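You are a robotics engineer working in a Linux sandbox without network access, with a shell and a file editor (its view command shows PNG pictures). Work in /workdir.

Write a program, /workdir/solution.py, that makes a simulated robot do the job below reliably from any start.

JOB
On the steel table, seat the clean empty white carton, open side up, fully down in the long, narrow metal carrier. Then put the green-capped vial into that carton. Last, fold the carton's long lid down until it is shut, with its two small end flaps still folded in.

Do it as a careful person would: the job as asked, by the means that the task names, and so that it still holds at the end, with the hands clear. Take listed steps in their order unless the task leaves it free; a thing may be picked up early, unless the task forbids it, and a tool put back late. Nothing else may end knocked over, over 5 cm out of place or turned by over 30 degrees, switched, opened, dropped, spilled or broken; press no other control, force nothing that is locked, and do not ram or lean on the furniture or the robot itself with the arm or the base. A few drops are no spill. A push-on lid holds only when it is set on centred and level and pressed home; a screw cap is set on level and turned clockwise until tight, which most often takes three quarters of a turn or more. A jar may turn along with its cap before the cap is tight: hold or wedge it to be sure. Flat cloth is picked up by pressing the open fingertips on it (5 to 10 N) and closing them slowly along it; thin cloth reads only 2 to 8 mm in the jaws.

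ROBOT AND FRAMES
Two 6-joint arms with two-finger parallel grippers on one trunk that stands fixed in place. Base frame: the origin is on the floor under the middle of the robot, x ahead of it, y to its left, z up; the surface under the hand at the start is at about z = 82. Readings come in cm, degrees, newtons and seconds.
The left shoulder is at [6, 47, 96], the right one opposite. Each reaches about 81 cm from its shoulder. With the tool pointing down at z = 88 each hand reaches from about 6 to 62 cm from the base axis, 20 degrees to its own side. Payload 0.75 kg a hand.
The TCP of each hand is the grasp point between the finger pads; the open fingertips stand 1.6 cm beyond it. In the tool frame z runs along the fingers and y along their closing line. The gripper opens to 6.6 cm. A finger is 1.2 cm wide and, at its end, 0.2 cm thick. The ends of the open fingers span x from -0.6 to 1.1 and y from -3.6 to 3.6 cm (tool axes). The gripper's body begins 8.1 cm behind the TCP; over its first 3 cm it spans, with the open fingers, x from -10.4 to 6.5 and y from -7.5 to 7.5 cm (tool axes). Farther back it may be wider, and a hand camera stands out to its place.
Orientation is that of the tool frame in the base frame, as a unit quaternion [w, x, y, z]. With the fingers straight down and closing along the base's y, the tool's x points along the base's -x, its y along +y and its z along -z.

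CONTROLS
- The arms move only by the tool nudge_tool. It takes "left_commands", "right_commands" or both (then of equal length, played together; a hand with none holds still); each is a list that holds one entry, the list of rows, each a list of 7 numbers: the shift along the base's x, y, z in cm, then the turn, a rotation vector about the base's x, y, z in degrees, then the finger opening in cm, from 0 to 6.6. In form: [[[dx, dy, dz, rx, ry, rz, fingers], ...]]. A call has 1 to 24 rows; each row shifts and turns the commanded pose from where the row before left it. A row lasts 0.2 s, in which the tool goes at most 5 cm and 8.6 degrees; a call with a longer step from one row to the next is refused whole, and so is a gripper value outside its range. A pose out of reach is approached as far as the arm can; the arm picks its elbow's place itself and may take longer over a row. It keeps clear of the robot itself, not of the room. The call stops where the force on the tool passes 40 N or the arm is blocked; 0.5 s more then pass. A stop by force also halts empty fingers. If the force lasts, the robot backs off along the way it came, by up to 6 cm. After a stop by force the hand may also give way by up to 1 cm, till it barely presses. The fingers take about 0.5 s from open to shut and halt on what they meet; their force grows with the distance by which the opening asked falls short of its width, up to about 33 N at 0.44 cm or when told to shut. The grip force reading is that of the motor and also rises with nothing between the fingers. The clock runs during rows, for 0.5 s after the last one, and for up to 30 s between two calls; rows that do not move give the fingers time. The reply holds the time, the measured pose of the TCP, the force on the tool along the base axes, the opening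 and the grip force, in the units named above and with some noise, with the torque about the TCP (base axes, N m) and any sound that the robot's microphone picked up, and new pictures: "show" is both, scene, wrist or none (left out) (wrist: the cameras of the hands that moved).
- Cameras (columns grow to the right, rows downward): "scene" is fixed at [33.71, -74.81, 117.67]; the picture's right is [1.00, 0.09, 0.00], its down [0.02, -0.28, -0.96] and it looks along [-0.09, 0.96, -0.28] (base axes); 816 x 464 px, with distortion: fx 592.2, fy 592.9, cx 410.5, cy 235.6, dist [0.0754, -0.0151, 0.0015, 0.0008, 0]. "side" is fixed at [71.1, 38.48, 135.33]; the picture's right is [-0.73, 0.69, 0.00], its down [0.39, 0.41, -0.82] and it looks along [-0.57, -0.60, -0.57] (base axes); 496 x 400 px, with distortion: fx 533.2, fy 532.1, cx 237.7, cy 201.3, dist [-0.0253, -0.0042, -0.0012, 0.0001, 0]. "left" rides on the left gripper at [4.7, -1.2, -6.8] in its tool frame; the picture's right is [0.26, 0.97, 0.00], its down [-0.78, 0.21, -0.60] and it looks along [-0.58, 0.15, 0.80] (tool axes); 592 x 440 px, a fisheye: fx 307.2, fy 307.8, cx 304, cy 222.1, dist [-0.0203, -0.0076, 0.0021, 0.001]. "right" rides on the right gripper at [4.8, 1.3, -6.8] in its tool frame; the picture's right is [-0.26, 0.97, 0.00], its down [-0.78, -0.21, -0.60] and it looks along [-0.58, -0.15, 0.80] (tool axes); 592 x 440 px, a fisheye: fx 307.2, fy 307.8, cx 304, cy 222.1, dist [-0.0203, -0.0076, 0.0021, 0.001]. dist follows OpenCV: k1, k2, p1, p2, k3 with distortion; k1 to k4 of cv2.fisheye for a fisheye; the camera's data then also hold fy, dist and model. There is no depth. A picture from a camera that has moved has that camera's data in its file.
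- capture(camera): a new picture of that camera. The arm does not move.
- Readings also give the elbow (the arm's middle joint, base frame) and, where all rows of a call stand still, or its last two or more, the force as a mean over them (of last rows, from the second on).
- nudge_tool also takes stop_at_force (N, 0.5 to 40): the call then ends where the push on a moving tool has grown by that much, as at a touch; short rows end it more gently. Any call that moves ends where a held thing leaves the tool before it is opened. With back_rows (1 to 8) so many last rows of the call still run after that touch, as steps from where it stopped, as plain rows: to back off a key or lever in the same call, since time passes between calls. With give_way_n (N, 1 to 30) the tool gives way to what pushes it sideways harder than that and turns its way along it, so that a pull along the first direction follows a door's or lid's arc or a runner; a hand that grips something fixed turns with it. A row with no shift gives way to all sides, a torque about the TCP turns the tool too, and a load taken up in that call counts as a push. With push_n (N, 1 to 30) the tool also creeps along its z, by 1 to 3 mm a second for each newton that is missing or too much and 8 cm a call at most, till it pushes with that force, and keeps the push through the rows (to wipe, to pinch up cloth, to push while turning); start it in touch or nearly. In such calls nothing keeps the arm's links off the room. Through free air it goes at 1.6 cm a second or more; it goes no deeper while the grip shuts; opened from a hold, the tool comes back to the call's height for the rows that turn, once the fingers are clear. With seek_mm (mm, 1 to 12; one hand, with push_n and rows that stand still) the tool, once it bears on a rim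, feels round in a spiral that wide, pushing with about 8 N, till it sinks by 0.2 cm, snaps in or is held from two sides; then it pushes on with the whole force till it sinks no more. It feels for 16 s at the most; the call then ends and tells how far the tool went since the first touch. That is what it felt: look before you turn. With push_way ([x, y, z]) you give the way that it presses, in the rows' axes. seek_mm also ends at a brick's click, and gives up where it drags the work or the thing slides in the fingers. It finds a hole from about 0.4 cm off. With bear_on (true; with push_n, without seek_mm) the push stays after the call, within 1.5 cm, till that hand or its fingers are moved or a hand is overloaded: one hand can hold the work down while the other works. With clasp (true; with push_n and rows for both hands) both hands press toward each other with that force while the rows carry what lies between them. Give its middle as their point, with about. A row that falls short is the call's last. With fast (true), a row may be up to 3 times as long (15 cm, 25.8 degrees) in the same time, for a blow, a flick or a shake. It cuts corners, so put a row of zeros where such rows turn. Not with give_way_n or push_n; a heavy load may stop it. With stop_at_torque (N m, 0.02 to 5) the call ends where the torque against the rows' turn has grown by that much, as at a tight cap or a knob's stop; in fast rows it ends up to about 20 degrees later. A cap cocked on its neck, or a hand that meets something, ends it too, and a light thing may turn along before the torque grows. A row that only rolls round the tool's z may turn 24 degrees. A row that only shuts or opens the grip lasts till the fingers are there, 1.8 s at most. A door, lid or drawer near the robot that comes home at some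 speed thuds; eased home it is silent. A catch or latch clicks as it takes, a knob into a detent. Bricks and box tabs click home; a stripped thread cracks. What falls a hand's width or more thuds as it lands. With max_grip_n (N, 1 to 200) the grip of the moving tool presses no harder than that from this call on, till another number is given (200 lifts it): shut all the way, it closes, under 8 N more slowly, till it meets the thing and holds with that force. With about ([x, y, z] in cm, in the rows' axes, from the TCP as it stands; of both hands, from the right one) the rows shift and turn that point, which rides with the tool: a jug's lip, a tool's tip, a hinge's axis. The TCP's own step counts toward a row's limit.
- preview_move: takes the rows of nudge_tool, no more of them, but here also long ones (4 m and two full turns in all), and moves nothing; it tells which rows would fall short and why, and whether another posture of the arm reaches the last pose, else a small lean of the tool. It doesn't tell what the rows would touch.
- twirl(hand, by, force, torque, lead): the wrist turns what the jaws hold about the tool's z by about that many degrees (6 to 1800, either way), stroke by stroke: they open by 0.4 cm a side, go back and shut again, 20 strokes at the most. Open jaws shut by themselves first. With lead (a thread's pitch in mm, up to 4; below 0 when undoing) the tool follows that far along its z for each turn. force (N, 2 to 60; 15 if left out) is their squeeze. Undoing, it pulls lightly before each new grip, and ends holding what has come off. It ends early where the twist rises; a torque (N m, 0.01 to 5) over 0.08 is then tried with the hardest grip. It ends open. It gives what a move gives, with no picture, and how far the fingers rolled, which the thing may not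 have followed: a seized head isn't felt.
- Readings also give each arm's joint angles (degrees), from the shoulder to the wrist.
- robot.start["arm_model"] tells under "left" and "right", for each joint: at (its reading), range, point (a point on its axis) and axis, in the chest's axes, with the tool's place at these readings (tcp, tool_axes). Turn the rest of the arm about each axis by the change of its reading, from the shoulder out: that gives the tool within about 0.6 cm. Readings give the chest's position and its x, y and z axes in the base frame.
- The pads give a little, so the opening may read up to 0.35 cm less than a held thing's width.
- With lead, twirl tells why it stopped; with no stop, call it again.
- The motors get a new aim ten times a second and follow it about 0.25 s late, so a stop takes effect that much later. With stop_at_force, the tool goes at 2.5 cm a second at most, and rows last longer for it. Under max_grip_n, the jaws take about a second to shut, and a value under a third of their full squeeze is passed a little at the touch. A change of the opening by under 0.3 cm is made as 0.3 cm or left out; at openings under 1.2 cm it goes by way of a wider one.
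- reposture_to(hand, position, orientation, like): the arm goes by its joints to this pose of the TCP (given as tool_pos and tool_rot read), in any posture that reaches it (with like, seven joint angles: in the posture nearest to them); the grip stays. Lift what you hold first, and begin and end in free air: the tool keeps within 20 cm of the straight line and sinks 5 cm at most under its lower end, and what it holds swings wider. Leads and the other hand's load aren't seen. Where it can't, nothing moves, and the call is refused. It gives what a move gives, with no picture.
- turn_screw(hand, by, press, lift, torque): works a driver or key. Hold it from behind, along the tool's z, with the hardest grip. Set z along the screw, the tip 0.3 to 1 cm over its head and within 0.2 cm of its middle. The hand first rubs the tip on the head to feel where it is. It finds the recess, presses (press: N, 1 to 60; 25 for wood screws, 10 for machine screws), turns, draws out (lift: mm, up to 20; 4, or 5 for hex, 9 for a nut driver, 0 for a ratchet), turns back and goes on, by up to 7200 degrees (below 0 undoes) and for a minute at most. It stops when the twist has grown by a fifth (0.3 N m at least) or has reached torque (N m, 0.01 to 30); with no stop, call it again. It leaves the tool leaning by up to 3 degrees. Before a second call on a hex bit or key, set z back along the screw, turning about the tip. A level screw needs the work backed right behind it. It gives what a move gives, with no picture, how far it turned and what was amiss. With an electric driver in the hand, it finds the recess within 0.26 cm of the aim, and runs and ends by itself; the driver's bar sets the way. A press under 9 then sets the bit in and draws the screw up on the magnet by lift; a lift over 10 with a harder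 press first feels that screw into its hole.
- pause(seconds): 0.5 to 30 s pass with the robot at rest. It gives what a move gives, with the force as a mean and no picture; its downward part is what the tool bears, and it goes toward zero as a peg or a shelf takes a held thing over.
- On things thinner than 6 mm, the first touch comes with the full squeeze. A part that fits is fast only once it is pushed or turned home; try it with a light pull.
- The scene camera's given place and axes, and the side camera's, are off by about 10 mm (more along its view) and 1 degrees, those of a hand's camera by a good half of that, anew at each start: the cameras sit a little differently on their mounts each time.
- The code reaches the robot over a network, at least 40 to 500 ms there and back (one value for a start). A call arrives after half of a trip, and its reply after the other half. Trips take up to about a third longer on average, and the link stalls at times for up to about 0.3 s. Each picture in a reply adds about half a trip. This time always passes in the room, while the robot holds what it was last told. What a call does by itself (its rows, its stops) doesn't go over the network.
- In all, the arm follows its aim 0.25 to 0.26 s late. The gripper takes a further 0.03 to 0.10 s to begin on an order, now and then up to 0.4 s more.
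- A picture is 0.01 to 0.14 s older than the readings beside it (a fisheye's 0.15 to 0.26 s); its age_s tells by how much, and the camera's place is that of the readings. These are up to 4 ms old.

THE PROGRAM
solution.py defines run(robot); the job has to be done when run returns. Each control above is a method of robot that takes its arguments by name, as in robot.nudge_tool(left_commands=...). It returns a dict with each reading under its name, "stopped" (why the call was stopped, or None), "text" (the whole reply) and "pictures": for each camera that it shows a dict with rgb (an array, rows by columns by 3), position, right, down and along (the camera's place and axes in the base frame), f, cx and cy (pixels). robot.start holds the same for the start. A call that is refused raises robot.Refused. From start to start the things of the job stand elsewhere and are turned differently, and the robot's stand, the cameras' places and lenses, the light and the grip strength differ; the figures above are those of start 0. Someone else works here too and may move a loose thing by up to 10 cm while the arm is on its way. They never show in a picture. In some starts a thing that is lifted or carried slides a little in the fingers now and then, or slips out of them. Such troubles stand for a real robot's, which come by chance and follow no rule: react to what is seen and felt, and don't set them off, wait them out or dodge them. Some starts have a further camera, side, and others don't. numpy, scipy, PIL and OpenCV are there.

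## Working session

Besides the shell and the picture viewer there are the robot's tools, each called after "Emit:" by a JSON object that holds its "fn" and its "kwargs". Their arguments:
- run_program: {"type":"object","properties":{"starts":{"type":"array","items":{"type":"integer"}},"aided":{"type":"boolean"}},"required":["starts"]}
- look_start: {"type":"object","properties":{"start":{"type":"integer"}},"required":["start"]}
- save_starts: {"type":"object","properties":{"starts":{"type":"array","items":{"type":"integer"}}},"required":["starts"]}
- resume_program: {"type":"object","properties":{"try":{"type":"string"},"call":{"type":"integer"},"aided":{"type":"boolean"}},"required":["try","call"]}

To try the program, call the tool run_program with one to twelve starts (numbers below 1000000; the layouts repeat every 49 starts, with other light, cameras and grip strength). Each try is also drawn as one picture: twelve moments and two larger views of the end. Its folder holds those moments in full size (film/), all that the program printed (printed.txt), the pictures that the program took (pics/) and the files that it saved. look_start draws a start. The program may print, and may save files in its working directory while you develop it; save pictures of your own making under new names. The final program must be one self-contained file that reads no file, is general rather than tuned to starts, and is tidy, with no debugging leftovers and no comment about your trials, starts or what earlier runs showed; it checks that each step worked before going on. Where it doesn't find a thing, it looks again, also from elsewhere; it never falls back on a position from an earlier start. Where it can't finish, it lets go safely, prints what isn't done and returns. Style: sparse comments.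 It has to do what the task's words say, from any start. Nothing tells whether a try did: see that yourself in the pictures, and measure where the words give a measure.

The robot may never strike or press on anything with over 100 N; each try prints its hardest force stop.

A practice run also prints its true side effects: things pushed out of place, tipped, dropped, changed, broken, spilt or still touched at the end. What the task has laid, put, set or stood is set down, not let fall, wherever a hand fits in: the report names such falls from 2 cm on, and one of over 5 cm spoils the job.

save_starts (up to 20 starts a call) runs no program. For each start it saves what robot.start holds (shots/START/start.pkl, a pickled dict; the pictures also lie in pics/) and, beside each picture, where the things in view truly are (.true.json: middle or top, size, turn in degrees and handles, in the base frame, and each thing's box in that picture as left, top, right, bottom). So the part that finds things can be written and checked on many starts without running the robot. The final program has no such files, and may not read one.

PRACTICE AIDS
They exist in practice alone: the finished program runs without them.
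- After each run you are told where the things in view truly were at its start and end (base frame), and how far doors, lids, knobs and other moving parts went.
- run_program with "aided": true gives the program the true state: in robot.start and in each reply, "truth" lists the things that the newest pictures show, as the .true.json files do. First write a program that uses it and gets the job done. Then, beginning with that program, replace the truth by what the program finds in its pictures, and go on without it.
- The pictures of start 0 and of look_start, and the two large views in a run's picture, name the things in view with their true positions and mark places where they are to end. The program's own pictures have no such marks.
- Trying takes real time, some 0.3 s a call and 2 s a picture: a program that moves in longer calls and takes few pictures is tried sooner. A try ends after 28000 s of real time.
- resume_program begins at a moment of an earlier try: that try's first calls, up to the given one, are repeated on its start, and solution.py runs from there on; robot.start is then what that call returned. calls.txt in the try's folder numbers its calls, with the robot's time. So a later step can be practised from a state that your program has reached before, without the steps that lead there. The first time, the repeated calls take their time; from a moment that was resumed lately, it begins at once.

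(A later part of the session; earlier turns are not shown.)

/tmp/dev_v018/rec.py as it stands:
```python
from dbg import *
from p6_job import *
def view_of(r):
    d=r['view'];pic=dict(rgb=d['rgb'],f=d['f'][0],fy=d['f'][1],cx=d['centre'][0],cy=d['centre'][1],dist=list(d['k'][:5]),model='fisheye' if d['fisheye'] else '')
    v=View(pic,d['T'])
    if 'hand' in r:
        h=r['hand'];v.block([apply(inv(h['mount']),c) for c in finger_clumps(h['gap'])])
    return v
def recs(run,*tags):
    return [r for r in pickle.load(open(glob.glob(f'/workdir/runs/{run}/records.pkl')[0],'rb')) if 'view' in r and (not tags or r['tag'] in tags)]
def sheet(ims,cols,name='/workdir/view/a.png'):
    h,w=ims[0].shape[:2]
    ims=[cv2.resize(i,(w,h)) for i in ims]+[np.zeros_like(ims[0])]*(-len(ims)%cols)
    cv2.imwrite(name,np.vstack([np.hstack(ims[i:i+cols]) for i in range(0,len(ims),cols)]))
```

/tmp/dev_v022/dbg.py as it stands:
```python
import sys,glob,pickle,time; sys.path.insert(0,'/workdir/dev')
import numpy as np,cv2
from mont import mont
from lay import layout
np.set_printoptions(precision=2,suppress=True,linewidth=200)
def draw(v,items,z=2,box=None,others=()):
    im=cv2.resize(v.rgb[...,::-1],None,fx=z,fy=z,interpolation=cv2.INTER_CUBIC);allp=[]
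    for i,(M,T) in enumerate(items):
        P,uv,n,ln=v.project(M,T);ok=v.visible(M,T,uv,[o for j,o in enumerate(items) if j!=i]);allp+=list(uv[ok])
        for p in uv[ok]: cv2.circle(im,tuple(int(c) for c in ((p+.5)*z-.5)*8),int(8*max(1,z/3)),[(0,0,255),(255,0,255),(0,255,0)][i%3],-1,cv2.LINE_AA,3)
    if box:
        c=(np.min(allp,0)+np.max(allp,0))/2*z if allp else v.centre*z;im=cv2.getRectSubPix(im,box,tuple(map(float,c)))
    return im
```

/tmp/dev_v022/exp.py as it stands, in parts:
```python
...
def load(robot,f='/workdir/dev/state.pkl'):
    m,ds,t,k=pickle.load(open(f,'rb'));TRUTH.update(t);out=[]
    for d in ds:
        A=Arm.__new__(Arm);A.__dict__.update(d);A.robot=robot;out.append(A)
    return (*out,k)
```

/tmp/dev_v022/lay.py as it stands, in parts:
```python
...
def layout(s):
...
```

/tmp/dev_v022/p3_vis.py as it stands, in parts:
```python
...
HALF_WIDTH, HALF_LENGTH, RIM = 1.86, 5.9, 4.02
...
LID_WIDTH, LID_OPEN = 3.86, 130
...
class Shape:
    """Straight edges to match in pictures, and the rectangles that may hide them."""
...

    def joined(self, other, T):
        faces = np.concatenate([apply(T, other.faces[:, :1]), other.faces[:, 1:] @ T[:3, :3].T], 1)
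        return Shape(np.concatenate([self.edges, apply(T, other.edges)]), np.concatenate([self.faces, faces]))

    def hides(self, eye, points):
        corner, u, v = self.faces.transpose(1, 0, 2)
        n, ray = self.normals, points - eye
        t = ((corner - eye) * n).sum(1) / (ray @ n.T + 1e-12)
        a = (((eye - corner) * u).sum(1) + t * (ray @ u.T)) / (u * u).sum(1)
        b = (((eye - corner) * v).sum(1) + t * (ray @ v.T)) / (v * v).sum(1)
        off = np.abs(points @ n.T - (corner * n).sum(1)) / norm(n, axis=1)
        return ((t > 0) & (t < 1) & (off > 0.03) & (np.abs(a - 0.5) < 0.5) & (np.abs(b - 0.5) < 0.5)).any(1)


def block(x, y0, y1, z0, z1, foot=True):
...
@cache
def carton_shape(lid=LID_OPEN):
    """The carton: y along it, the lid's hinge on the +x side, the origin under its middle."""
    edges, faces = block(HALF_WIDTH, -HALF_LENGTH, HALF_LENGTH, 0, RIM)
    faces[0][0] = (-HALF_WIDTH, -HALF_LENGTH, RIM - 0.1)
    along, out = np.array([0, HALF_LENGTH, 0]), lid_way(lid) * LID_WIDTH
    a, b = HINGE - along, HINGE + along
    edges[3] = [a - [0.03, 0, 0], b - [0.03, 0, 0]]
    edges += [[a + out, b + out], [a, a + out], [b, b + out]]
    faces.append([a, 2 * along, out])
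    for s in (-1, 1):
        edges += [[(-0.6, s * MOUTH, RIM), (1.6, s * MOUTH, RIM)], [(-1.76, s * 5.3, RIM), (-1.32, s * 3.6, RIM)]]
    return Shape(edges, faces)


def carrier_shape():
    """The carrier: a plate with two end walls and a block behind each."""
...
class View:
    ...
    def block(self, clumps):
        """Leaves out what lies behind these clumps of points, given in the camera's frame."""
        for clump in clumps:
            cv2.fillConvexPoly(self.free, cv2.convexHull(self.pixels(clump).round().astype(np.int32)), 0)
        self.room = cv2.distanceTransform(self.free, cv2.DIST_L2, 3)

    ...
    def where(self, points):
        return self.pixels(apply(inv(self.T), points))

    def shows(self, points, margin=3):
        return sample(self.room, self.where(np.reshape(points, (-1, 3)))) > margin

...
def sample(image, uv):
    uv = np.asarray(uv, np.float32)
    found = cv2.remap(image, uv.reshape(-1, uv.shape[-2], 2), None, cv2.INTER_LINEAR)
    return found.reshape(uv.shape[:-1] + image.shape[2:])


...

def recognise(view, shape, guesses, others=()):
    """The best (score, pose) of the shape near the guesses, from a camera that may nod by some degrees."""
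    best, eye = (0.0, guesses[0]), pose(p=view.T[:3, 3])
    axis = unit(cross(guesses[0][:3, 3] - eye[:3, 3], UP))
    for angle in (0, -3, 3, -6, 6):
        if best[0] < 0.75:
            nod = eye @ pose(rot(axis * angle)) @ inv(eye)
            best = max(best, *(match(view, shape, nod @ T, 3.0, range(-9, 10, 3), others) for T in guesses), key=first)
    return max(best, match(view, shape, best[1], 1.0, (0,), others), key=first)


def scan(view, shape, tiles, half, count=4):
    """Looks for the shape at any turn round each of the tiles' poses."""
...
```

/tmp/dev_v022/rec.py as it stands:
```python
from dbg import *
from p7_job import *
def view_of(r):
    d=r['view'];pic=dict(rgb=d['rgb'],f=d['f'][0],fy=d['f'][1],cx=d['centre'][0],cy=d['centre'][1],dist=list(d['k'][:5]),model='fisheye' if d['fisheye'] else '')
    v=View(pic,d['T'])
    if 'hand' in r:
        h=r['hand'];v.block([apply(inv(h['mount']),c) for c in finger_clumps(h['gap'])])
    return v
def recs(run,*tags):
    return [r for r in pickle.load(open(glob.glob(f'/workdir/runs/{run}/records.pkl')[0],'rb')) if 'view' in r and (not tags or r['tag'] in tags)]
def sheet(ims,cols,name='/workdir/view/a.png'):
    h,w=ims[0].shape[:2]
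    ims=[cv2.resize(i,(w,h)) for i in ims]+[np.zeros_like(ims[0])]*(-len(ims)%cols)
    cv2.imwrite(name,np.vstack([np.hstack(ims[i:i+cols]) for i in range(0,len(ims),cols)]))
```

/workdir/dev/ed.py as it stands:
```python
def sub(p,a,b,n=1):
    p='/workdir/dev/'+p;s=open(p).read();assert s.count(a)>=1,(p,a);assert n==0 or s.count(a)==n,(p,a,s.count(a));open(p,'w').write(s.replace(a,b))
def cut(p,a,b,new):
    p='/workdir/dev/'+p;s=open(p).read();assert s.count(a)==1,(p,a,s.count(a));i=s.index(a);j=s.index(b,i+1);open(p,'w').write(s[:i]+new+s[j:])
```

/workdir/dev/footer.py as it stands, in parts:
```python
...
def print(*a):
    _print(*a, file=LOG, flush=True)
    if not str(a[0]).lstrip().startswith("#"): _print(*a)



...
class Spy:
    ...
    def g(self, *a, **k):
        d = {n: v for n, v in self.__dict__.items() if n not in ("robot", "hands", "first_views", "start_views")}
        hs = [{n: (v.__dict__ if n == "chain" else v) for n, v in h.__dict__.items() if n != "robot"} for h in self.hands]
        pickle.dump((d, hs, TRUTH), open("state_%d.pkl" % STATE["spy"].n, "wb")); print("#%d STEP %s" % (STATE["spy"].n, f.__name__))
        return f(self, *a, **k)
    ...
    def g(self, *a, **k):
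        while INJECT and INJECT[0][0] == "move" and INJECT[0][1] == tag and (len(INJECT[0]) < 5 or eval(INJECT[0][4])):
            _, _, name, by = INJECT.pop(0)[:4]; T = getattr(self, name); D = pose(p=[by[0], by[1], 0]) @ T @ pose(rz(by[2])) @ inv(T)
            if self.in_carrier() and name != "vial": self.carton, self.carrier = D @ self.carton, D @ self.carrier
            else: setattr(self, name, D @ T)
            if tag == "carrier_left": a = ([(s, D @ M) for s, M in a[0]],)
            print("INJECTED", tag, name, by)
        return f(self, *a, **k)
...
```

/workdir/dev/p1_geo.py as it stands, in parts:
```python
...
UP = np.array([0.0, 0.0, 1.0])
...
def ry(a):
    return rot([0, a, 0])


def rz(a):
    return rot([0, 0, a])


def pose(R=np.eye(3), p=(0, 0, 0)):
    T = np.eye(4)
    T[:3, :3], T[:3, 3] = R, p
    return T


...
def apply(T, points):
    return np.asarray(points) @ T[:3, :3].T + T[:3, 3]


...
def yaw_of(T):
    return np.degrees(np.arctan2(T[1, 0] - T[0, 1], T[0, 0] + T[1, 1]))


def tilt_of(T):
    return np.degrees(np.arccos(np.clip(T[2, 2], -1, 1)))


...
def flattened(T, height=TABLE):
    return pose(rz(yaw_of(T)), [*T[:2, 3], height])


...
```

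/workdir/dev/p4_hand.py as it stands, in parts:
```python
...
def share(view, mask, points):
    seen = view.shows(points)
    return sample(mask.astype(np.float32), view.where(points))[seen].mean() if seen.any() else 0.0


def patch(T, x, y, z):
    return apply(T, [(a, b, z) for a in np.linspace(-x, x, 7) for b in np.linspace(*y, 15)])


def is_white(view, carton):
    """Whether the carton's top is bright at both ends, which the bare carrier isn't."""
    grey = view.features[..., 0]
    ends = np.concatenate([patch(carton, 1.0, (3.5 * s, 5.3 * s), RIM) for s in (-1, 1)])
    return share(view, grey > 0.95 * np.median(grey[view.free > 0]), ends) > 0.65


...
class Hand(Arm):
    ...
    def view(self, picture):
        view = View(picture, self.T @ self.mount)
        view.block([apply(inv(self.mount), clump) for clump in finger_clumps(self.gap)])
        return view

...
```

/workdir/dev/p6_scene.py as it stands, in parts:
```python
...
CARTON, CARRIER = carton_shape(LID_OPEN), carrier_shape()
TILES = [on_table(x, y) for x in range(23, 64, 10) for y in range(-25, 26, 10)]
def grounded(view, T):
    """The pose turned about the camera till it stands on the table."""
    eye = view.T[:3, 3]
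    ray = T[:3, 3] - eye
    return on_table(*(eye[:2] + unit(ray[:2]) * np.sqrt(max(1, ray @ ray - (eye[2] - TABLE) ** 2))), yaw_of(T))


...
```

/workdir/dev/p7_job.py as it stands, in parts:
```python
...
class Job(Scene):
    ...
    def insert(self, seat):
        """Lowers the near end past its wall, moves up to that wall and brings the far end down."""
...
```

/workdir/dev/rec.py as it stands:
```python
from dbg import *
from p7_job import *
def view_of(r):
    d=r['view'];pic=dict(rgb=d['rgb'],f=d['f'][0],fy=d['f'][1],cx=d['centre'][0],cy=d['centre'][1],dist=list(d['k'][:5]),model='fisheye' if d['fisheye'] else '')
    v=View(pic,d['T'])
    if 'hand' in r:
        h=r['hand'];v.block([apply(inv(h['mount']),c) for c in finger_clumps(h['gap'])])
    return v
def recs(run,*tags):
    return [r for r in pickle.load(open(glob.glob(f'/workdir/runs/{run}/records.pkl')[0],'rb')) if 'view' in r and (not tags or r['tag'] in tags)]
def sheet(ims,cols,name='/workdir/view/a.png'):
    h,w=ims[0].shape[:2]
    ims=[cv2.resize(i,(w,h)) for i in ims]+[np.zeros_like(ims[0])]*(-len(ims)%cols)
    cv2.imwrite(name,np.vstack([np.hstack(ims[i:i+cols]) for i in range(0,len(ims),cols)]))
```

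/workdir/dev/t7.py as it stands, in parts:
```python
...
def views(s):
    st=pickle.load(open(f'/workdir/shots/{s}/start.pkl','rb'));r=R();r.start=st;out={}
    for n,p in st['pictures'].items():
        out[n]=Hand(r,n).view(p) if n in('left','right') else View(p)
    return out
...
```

```bash
cd /workdir/dev; cat > /tmp/e5.py <<'E'
import sys; sys.path.insert(0,'/workdir/dev')
from ed import *
sub('p3_vis.py','''@cache
def carton_shape(lid=LID_OPEN):
    """The carton: y along it, the lid's hinge on the +x side, the origin under its middle."""
    edges, faces = block(HALF_WIDTH, -HALF_LENGTH, HALF_LENGTH, 0, RIM)
    faces[0][0] = (-HALF_WIDTH, -HALF_LENGTH, RIM - 0.1)
''','''def rolled(angle):
    """The pose of a carton that has tipped over sideways, from the point on the table under its middle."""
    R = ry(angle)
    return pose(R, UP * (np.abs(R[2]) @ [HALF_WIDTH, 0, RIM / 2]) - R[:, 2] * RIM / 2)


@cache
def carton_shape(lid=LID_OPEN, roll=0):
    """The carton: y along it, the lid's hinge on the +x side, the origin under its middle."""
    edges, faces = block(HALF_WIDTH, -HALF_LENGTH, HALF_LENGTH, 0, RIM)
    faces[:1] = [[(-HALF_WIDTH, -HALF_LENGTH, z), *faces[0][1:]] for z in (0, RIM - 0.1)]
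''')
sub('p3_vis.py','''    return Shape(edges, faces)


def carrier_shape''','''    return Shape(edges, faces).moved(rolled(roll))


def carrier_shape''')
cut('p3_vis.py','    def joined(self, other, T):','    def hides(','''    def moved(self, T):
        return Shape(apply(T, self.edges), np.concatenate([apply(T, self.faces[:, :1]), self.faces[:, 1:] @ T[:3, :3].T], 1))

    def joined(self, other, T):
        other = other.moved(T)
        return Shape(np.concatenate([self.edges, other.edges]), np.concatenate([self.faces, other.faces]))

''')
E
python /tmp/e5.py; cat > t21.py <<'E'
from rec import *
import builtins; builtins.log=lambda *a,**k:None
ims=[]
for run in ('028_start36','028_start39'):
  rs=[r for r in recs(run,'recognise') if r['shape']=='C' and r['n']>50]
  for r in rs[:12]:
    v=view_of(r); g=flattened(r['T']); out=[]
    for roll,lid in ((76,120),(-90,130)):
        s,T=recognise(v,carton_shape(lid,roll),[g,g@pose(rz(180))]); out.append((s,T,roll,lid))
    s,T,roll,lid=max(out,key=first)
    blue = -v.features[..., 1] * 2 / (v.features[..., 0] + 19) > 0.45
    print(run,r['n'],'upright %.2f lid %d'%(r['score'],r['lid']),np.array([o[0] for o in out]),T[:3,3],round(yaw_of(T)),round(tilt_of(T),1),is_white(v,T),round(share(v, blue, patch(T, 1.6, (-5.5, 5.5), 3.9)),3))
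    if len(ims)<4*(1+('39' in run)): ims.append(draw(v,[(carton_shape(lid,roll),T)],1.5,(560,560)))
sheet(ims,4)
E
python t21.py
```

```text
028_start36 54 upright 0.54 lid 130 [0.52 0.57] [46.45 -0.05 81.86] -96 2.9 False 0.0
028_start36 57 upright 0.74 lid 10 [0.9  0.67] [42.66  8.2  81.87] 87 0.5 True 0.07
028_start36 65 upright 0.60 lid 115 [0.82 0.56] [42.57  8.13 81.99] 87 0.7 True 0.082
028_start36 81 upright 0.48 lid 40 [0.84 0.4 ] [42.15  7.79 81.99] 86 0.3 True 0.059
028_start36 89 upright 0.73 lid 5 [0.79 0.65] [42.36  8.04 82.22] 87 1.4 True 0.053
028_start36 92 upright 0.53 lid 130 [0.49 0.56] [46.74 -0.19 81.7 ] -96 2.2 False 0.0
028_start36 102 upright 0.47 lid 130 [0.47 0.49] [ 63.14 -29.32  81.35] -90 5.1 False 0.0
028_start36 107 upright 0.56 lid 130 [0.69 0.7 ] [ 58.99 -25.01  80.42] 180 9.8 True 0.0
028_start36 112 upright 0.46 lid 20 [0.33 0.47] [ 59.7  -23.02  82.53] -180 4.8 True 0.0
028_start36 122 upright 0.59 lid 150 [0.61 0.59] [ 59.17 -24.39  83.64] 4 8.6 True 0.0
028_start36 127 upright 0.48 lid 165 [0.31 0.48] [ 59.62 -27.03  81.89] -180 1.8 True 0.0
028_start36 143 upright 0.64 lid 150 [0.76 0.8 ] [ 60.37 -24.89  80.99] 180 6.2 True 0.0
028_start39 51 upright 0.66 lid 20 [0.63 0.52] [27.21  2.84 80.56] -165 4.6 True 0.0
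028_start39 61 upright 0.24 lid 130 [0.32 0.28] [46.74 11.66 81.85] 90 5.1 False 0.0
028_start39 71 upright 0.75 lid 130 [0.76 0.74] [26.92  2.29 80.87] -162 5.0 True 0.0
028_start39 90 upright 0.61 lid 20 [0.71 0.5 ] [27.49  2.57 82.16] -165 3.0 True 0.012
028_start39 100 upright 0.67 lid 130 [0.72 0.56] [27.4   2.   81.99] -165 5.3 True 0.023
028_start39 108 upright 0.58 lid 135 [0.81 0.55] [27.64  1.79 83.83] -163 5.7 True 0.0
028_start39 135 upright 0.16 lid 135 [0.31 0.26] [34.1   6.14 81.62] -170 6.0 True 0.0
028_start39 145 upright 0.11 lid 130 [0.41 0.25] [49.45 14.96 84.05] 95 8.6 True 0.289
028_start39 153 upright 0.58 lid 25 [0.48 0.56] [31.17 -9.99 81.21] -83 6.4 False 0.0
028_start39 158 upright 0.60 lid 15 [0.5  0.67] [ 45.34 -20.2   82.21] 178 1.0 True 0.0
028_start39 168 upright 0.53 lid 5 [0.45 0.54] [ 46.99 -19.46  83.57] 178 4.7 True 0.0
028_start39 178 upright 0.13 lid 130 [0.3  0.23] [49.38 14.99 83.94] 78 3.1 False 0.28
```

View /workdir/view/a.png

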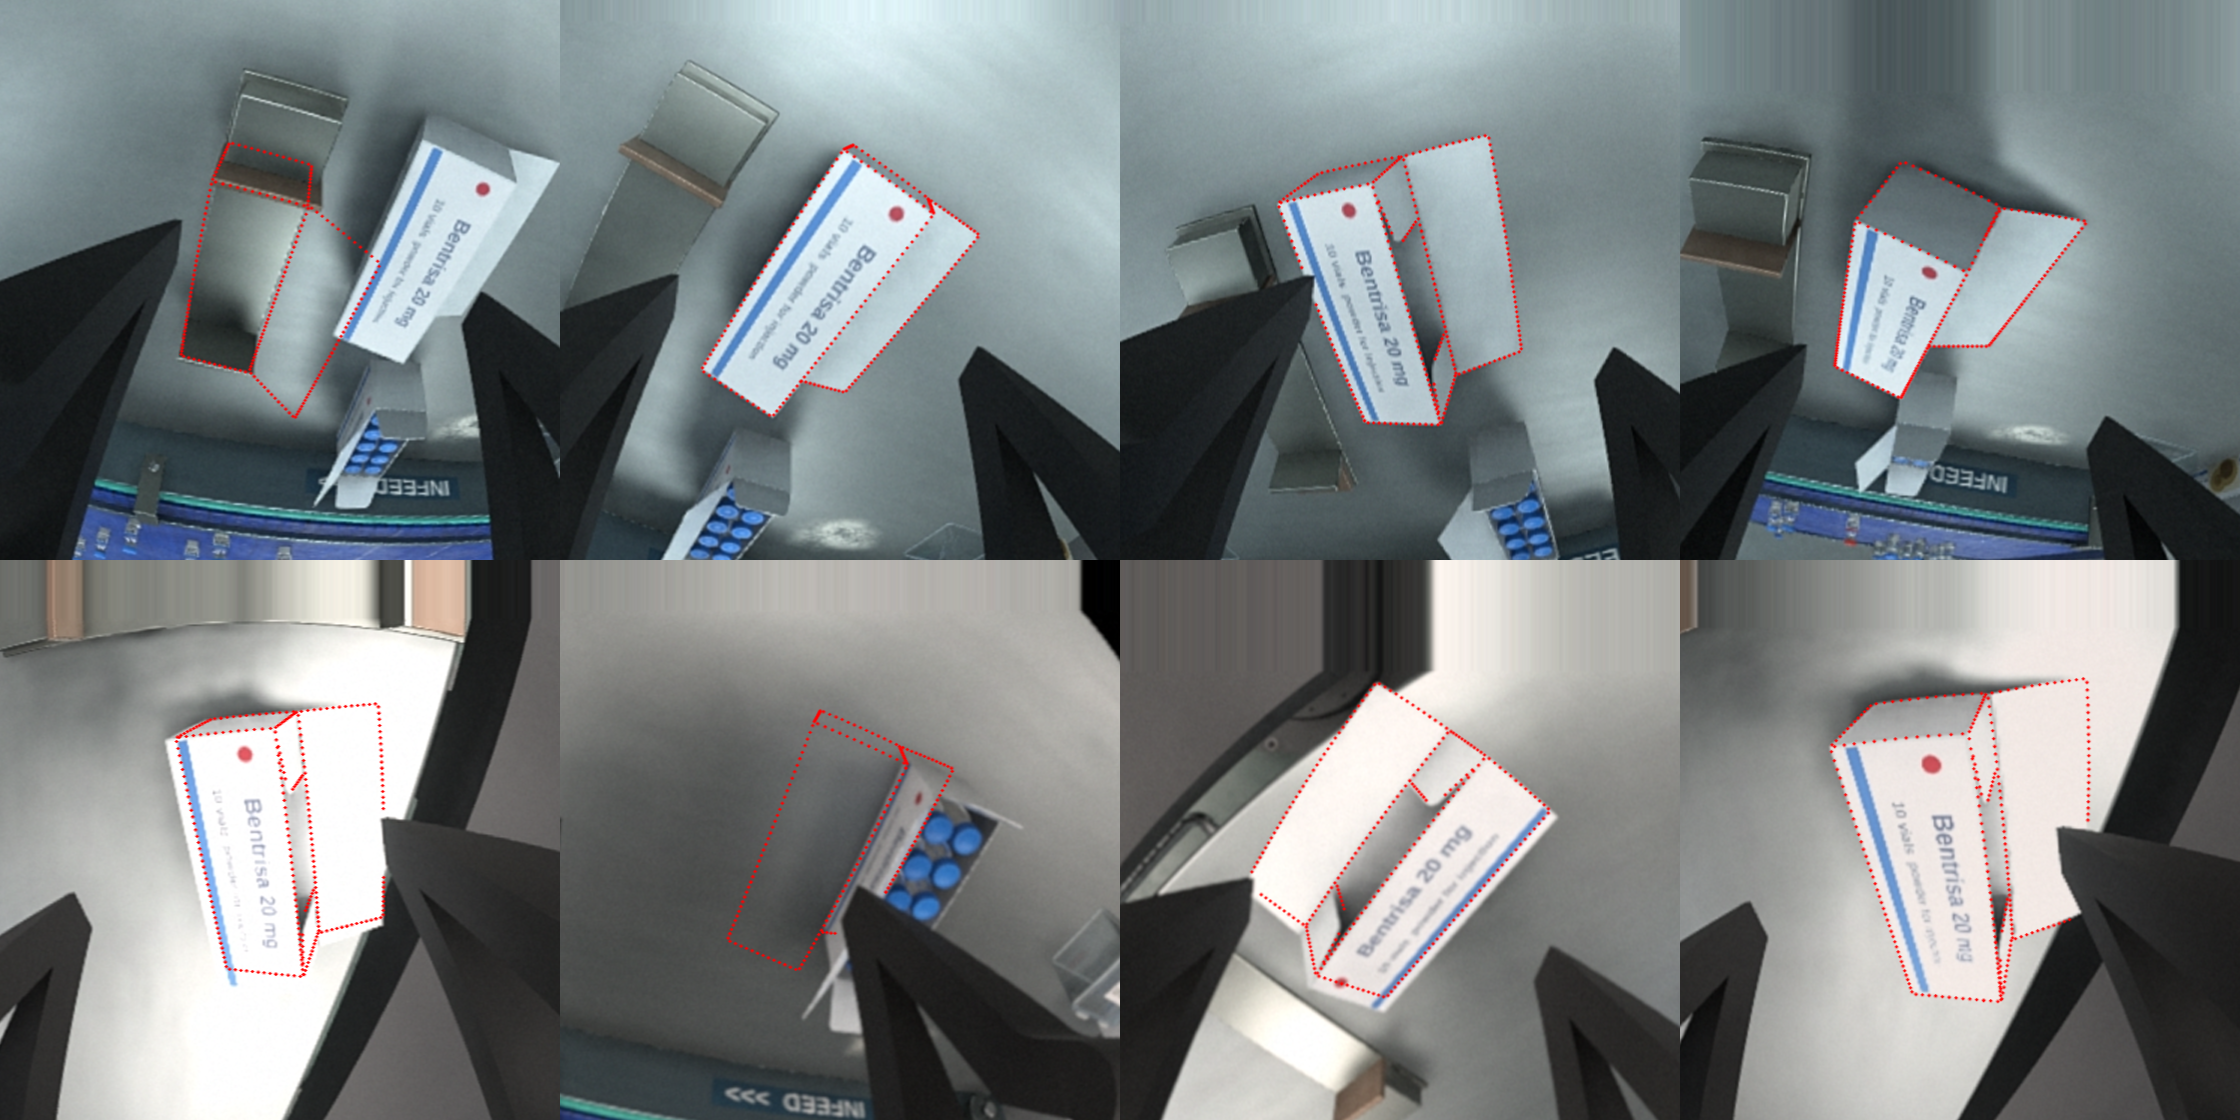

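```bash
cd /workdir/dev; cat > t24.py <<'E'
from rec import *
import builtins; builtins.log=lambda *a,**k:None
rows=[]
def mean(view,P,ch=0):
    s=view.shows(P); return sample(view.features[...,ch],view.where(P))[s]
for f in sorted(glob.glob('/workdir/runs/02[3-8]_*/records.pkl')):
    run=f.split('/')[3]
    if run=='025_start164': continue
    for r in recs(run,'recognise'):
        if r['shape']!='C' or r['score']<0.5 or r['lid']<95: continue
        v=view_of(r);T=r['T']
        ends=mean(v,np.concatenate([patch(T, 1.0, (3.5 * s, 5.3 * s), RIM) for s in (-1, 1)])); mouth=mean(v,patch(T,1.2,(-2.5,2.5),RIM))
        if len(ends)<5 or len(mouth)<5: continue
        tr=r['truth'].get('C'); ok=None if tr is None else bool(norm(tr[:2,3]-T[:2,3])<4 and r['truth']['ct']<30)
        rows.append((np.median(mouth)/np.median(ends),ends.std()/ends.mean(),run,r['n'],r['score'],ok,is_white(v,T),T[:3,3].round(0)))
rows.sort(key=first)
print(len(rows),np.percentile([r[0] for r in rows if r[5] is not False],[0,10,50,90,100]))
for r in rows:
    if r[0]>0.72 or r[5] is False: print('%.2f %.2f %s %d %.2f'%r[:5],*r[5:])
r=[r for r in recs('028_start36','recognise') if r['n']==57 and r['shape']=='C'][0]; v=view_of(r); g=flattened(r['T'])
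s,T=recognise(v,carton_shape(120,76),[g,g@pose(rz(180))]); U=T@rolled(76)
for z in np.arange(0,1.2,0.05):
    P=apply(U,[(-HALF_WIDTH,y,z) for y in np.linspace(-5,5,21)]); print('%.2f %.0f %.0f'%(z,mean(v,P).mean(),mean(v,P,1).mean()),end=' | ')
E
python t24.py
```

```text
138 [0.23 0.35 0.44 0.5  0.63]
0.63 0.37 028_start36 247 0.53 False False [ 62. -29.  83.]
0.91 0.08 028_start36 65 0.60 False True [43.  8. 82.]
0.97 0.30 028_start39 186 0.58 False False [ 30. -10.  83.]
0.98 0.09 028_start36 194 0.64 False False [ 67. -26.  83.]
0.98 0.08 028_start36 122 0.59 False True [ 58. -25.  81.]
1.00 0.07 028_start39 71 0.75 False True [27.  2. 81.]
1.00 0.01 028_start39 108 0.58 False True [29.  1. 82.]
1.01 0.11 028_start36 173 0.54 False True [ 60. -26.  81.]
1.04 0.07 028_start37 184 0.55 False True [ 52. -25.  83.]
1.05 0.10 028_start39 100 0.67 False True [28.  2. 80.]
1.05 0.08 028_start39 191 0.62 False True [ 46. -20.  83.]
1.07 0.27 028_start39 260 0.58 False False [ 27. -10.  83.]
1.08 0.08 028_start36 107 0.56 False True [ 59. -25.  80.]
1.08 0.27 028_start37 481 0.73 False False [54. 13. 83.]
1.13 0.11 028_start39 207 0.56 False True [ 46. -20.  82.]
1.14 0.04 028_start36 143 0.64 False True [ 60. -25.  81.]
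1.15 0.48 028_start36 54 0.54 False False [45. -0. 83.]
1.17 0.51 028_start36 92 0.53 False False [45. -0. 83.]
2.75 0.41 028_start36 226 0.54 False False [42.  0. 84.]
0.00 162 -11 | 0.05 200 -12 | 0.10 220 -12 | 0.15 227 -12 | 0.20 229 -12 | 0.25 229 -12 | 0.30 230 -13 | 0.35 229 -15 | 0.40 222 -21 | 0.45 202 -30 | 0.50 173 -41 | 0.55 151 -50 | 0.60 144 -57 | 0.65 143 -59 | 0.70 143 -59 | 0.75 144 -56 | 0.80 153 -50 | 0.85 175 -40 | 0.90 205 -29 | 0.95 224 -20 | 1.00 230 -15 | 1.05 229 -13 | 1.10 228 -12 | 1.15 228 -12 | 
```

```bash
cd /workdir/dev; ls ../shots | wc -l; cat data.py lay.py | head -40; cat > t25.py <<'E'
from rec import *
import builtins; builtins.log=lambda *a,**k:None
from multiprocessing import Pool
def one(s):
    st=pickle.load(open(f'/workdir/shots/{s}/start.pkl','rb')); L=layout(s); out=[]
    for n,p in st['pictures'].items():
        v=View(p)
        blue = -v.features[..., 1] * 2 / (v.features[..., 0] + 19) > 0.45
        for score,T in scan(v,CARTON,TILES,5.5):
            a,b=(share(v,blue,patch(T,x,(-5.5,5.5),3.9)) for x in (1.6,1.0))
            if score>0.5 and max(a,b)>0.01: out.append('%d %s %.2f %s %.2f %.2f'%(s,n,score,grounded(v,T)[:2,3].round(),a,b))
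    return out
with Pool(2) as p:
    for o in p.map(one,range(0,16)):
        for x in o: print(x)
def mean(view,P,ch=0):
    s=view.shows(P); return sample(view.features[...,ch],view.where(P))[s]
k=0
for f in sorted(glob.glob('/workdir/runs/025_*/records.pkl')):
    for r in recs(f.split('/')[3],'seated'):
        v=view_of(r);C=r['T']@r['seat']; e=apply(inv(C),v.T[:3,3])
        if e[0]>3.5 and k<4: k+=1; print('back wall',e.round(),r['lid'],[int(mean(v,apply(C,[(HALF_WIDTH,y,z) for y in np.linspace(-5,5,21)]),1).mean()) for z in (0.2,0.67,1.2,2)])
E
time python t25.py
```

```text
54
import sys,glob; sys.path.insert(0,'/workdir/dev')
from vis import *
from mont import mont
from lay import layout
g,X,D=pickle.load(open('/workdir/dev/fing2.pkl','rb'))
MOUNT={(d[0],d[1]):d[2]@pose(rot(x[:3]),x[3:]) for d,x in zip(D,X)}
def views():
    for f in sorted(glob.glob('runs/007_*/log.pkl')):
        st,L=pickle.load(open(f,'rb'));s=int(f.split('start')[1].split('/')[0]);lay=layout(s)
        for o in L:
            if 'tag' in o:
                sd=o['side'];v=View(o['pictures'][sd],pose(quat(o[sd+'_tool_rot']),o[sd+'_tool_pos']),MOUNT[f,sd],o[sd+'_opening'])
                v.s=s;v.side=sd;v.tag=o['tag'];v.q=np.array(o[sd+'_joint angles'])[J];v.kin=Kin(st,sd);v.qc=o['qc']
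                v.true={k:pose(rz(lay[k][2]),[*lay[k][:2],82]) for k in 'CK'};v.vial=lay['V']
                yield v
import json,glob,numpy as np
def layout(s):
    T={}
    for f in glob.glob(f'/workdir/shots/{s}/pics/*.true.json'):
        for t in json.load(open(f))['things']:
            if t['name']=='carton carrier' and 'top' in t: T['K']=(*t['top'][:2],t['yaw'])
            if t['name']=='empty carton' and 'centre' in t: T['C']=(*t['centre'][:2],t['yaw'])
            if t['name']=='green-capped vial': T['V']=tuple(t['centre'][:2])
    return T
1 scene 0.81 [49. 20.] 0.72 0.81
1 left 0.77 [54. 21.] 0.64 0.79
2 left 0.57 [66. 21.] 0.06 0.02
2 side 0.79 [60. 18.] 0.70 0.81
3 scene 0.76 [64. 18.] 0.66 0.74
3 scene 0.71 [64. 18.] 0.69 0.75
3 left 0.75 [59. 15.] 0.73 0.80
3 left 0.66 [60. 15.] 0.76 0.81
4 scene 0.79 [56. 22.] 0.06 0.06
4 left 0.71 [57. 22.] 0.65 0.78
4 left 0.54 [57. 22.] 0.73 0.84
4 side 0.81 [56. 21.] 0.63 0.75
4 side 0.75 [56. 21.] 0.64 0.75
5 scene 0.56 [36. 19.] 0.01 0.00
5 left 0.70 [51. 22.] 0.62 0.70
5 side 0.79 [49. 21.] 0.67 0.76
5 side 0.60 [50. 21.] 0.67 0.76
6 scene 0.64 [65. 26.] 0.03 0.03
6 left 0.54 [71. 24.] 0.83 0.93
6 left 0.50 [70. 32.] 0.48 0.47
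6 left 0.50 [71. 12.] 0.39 0.39
7 scene 0.79 [54. 20.] 0.38 0.42
7 scene 0.52 [36.  1.] 0.01 0.00
7 left 0.76 [56. 23.] 0.58 0.69
7 left 0.54 [69. 26.] 0.07 0.07
8 left 0.75 [60. 16.] 0.47 0.61
8 left 0.62 [65. 21.] 0.18 0.20
8 side 0.77 [61. 17.] 0.57 0.78
10 scene 0.73 [49. 21.] 0.54 0.63
10 scene 0.63 [64. 27.] 0.25 0.34
10 scene 0.60 [50. 21.] 0.57 0.63
10 left 0.72 [54. 26.] 0.65 0.80
10 left 0.61 [57. 26.] 0.60 0.73
11 scene 0.73 [43. 18.] 0.63 0.69
11 scene 0.55 [43. 18.] 0.63 0.70
11 scene 0.54 [36. 18.] 0.34 0.39
11 left 0.73 [47. 19.] 0.64 0.76
11 left 0.58 [70. 16.] 0.01 0.00
11 side 0.78 [46. 17.] 0.24 0.20
12 scene 0.70 [65. 11.] 0.15 0.17
12 left 0.77 [61. 11.] 0.60 0.73
12 left 0.69 [70. 15.] 0.03 0.00
13 left 0.70 [58. 15.] 0.48 0.67
13 left 0.57 [70. 11.] 0.87 0.92
14 left 0.69 [54. 11.] 0.65 0.74
14 left 0.55 [58. 11.] 0.67 0.75
14 side 0.83 [50. 14.] 0.77 0.88
14 side 0.62 [50. 14.] 0.80 0.89
15 left 0.62 [66. 29.] 0.81 0.97
15 side 0.78 [48. 23.] 0.66 0.81
back wall [ 6. -3. 16.] 135 [-1, -1, -1, 0]
back wall [ 5. -3. 16.] 135 [-1, -1, -1, -1]
back wall [ 7.  1. 16.] 130 [-5, -5, -5, -5]
back wall [ 7.  1. 16.] 130 [-6, -5, -6, -6]
real	0m48.366s
user	1m34.034s
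sys	0m0.727s
```

```bash
cd /workdir/dev; cat > t25.py <<'E'
from rec import *
def mean(view,P,ch=0):
    s=view.shows(P); return sample(view.features[...,ch],view.where(P))[s]
ims=[]
for f in sorted(glob.glob('/workdir/runs/02[3-8]_*/records.pkl')):
    for r in recs(f.split('/')[3],'seated'):
        v=view_of(r);C=r['T']@r['seat']; e=apply(inv(C),v.T[:3,3])
        if e[0]>4 and r['lid']==0 and len(ims)<4:
            print('back wall',e.round(),r['lid'],[int(mean(v,apply(C,[(HALF_WIDTH,y,z) for y in np.linspace(-5,5,21)]),1).mean()) for z in (0.2,0.67,1.2,2)])
            c=v.where(C[:3,3]); ims.append(cv2.resize(cv2.getRectSubPix(v.rgb[...,::-1].copy(),(240,300),tuple(map(float,c))),None,fx=1.5,fy=1.5))
if ims: sheet(ims,4)
E
python t25.py
```

```text
back wall [  5. -12.  21.] 0 [-7, -5, -3, -2]
```

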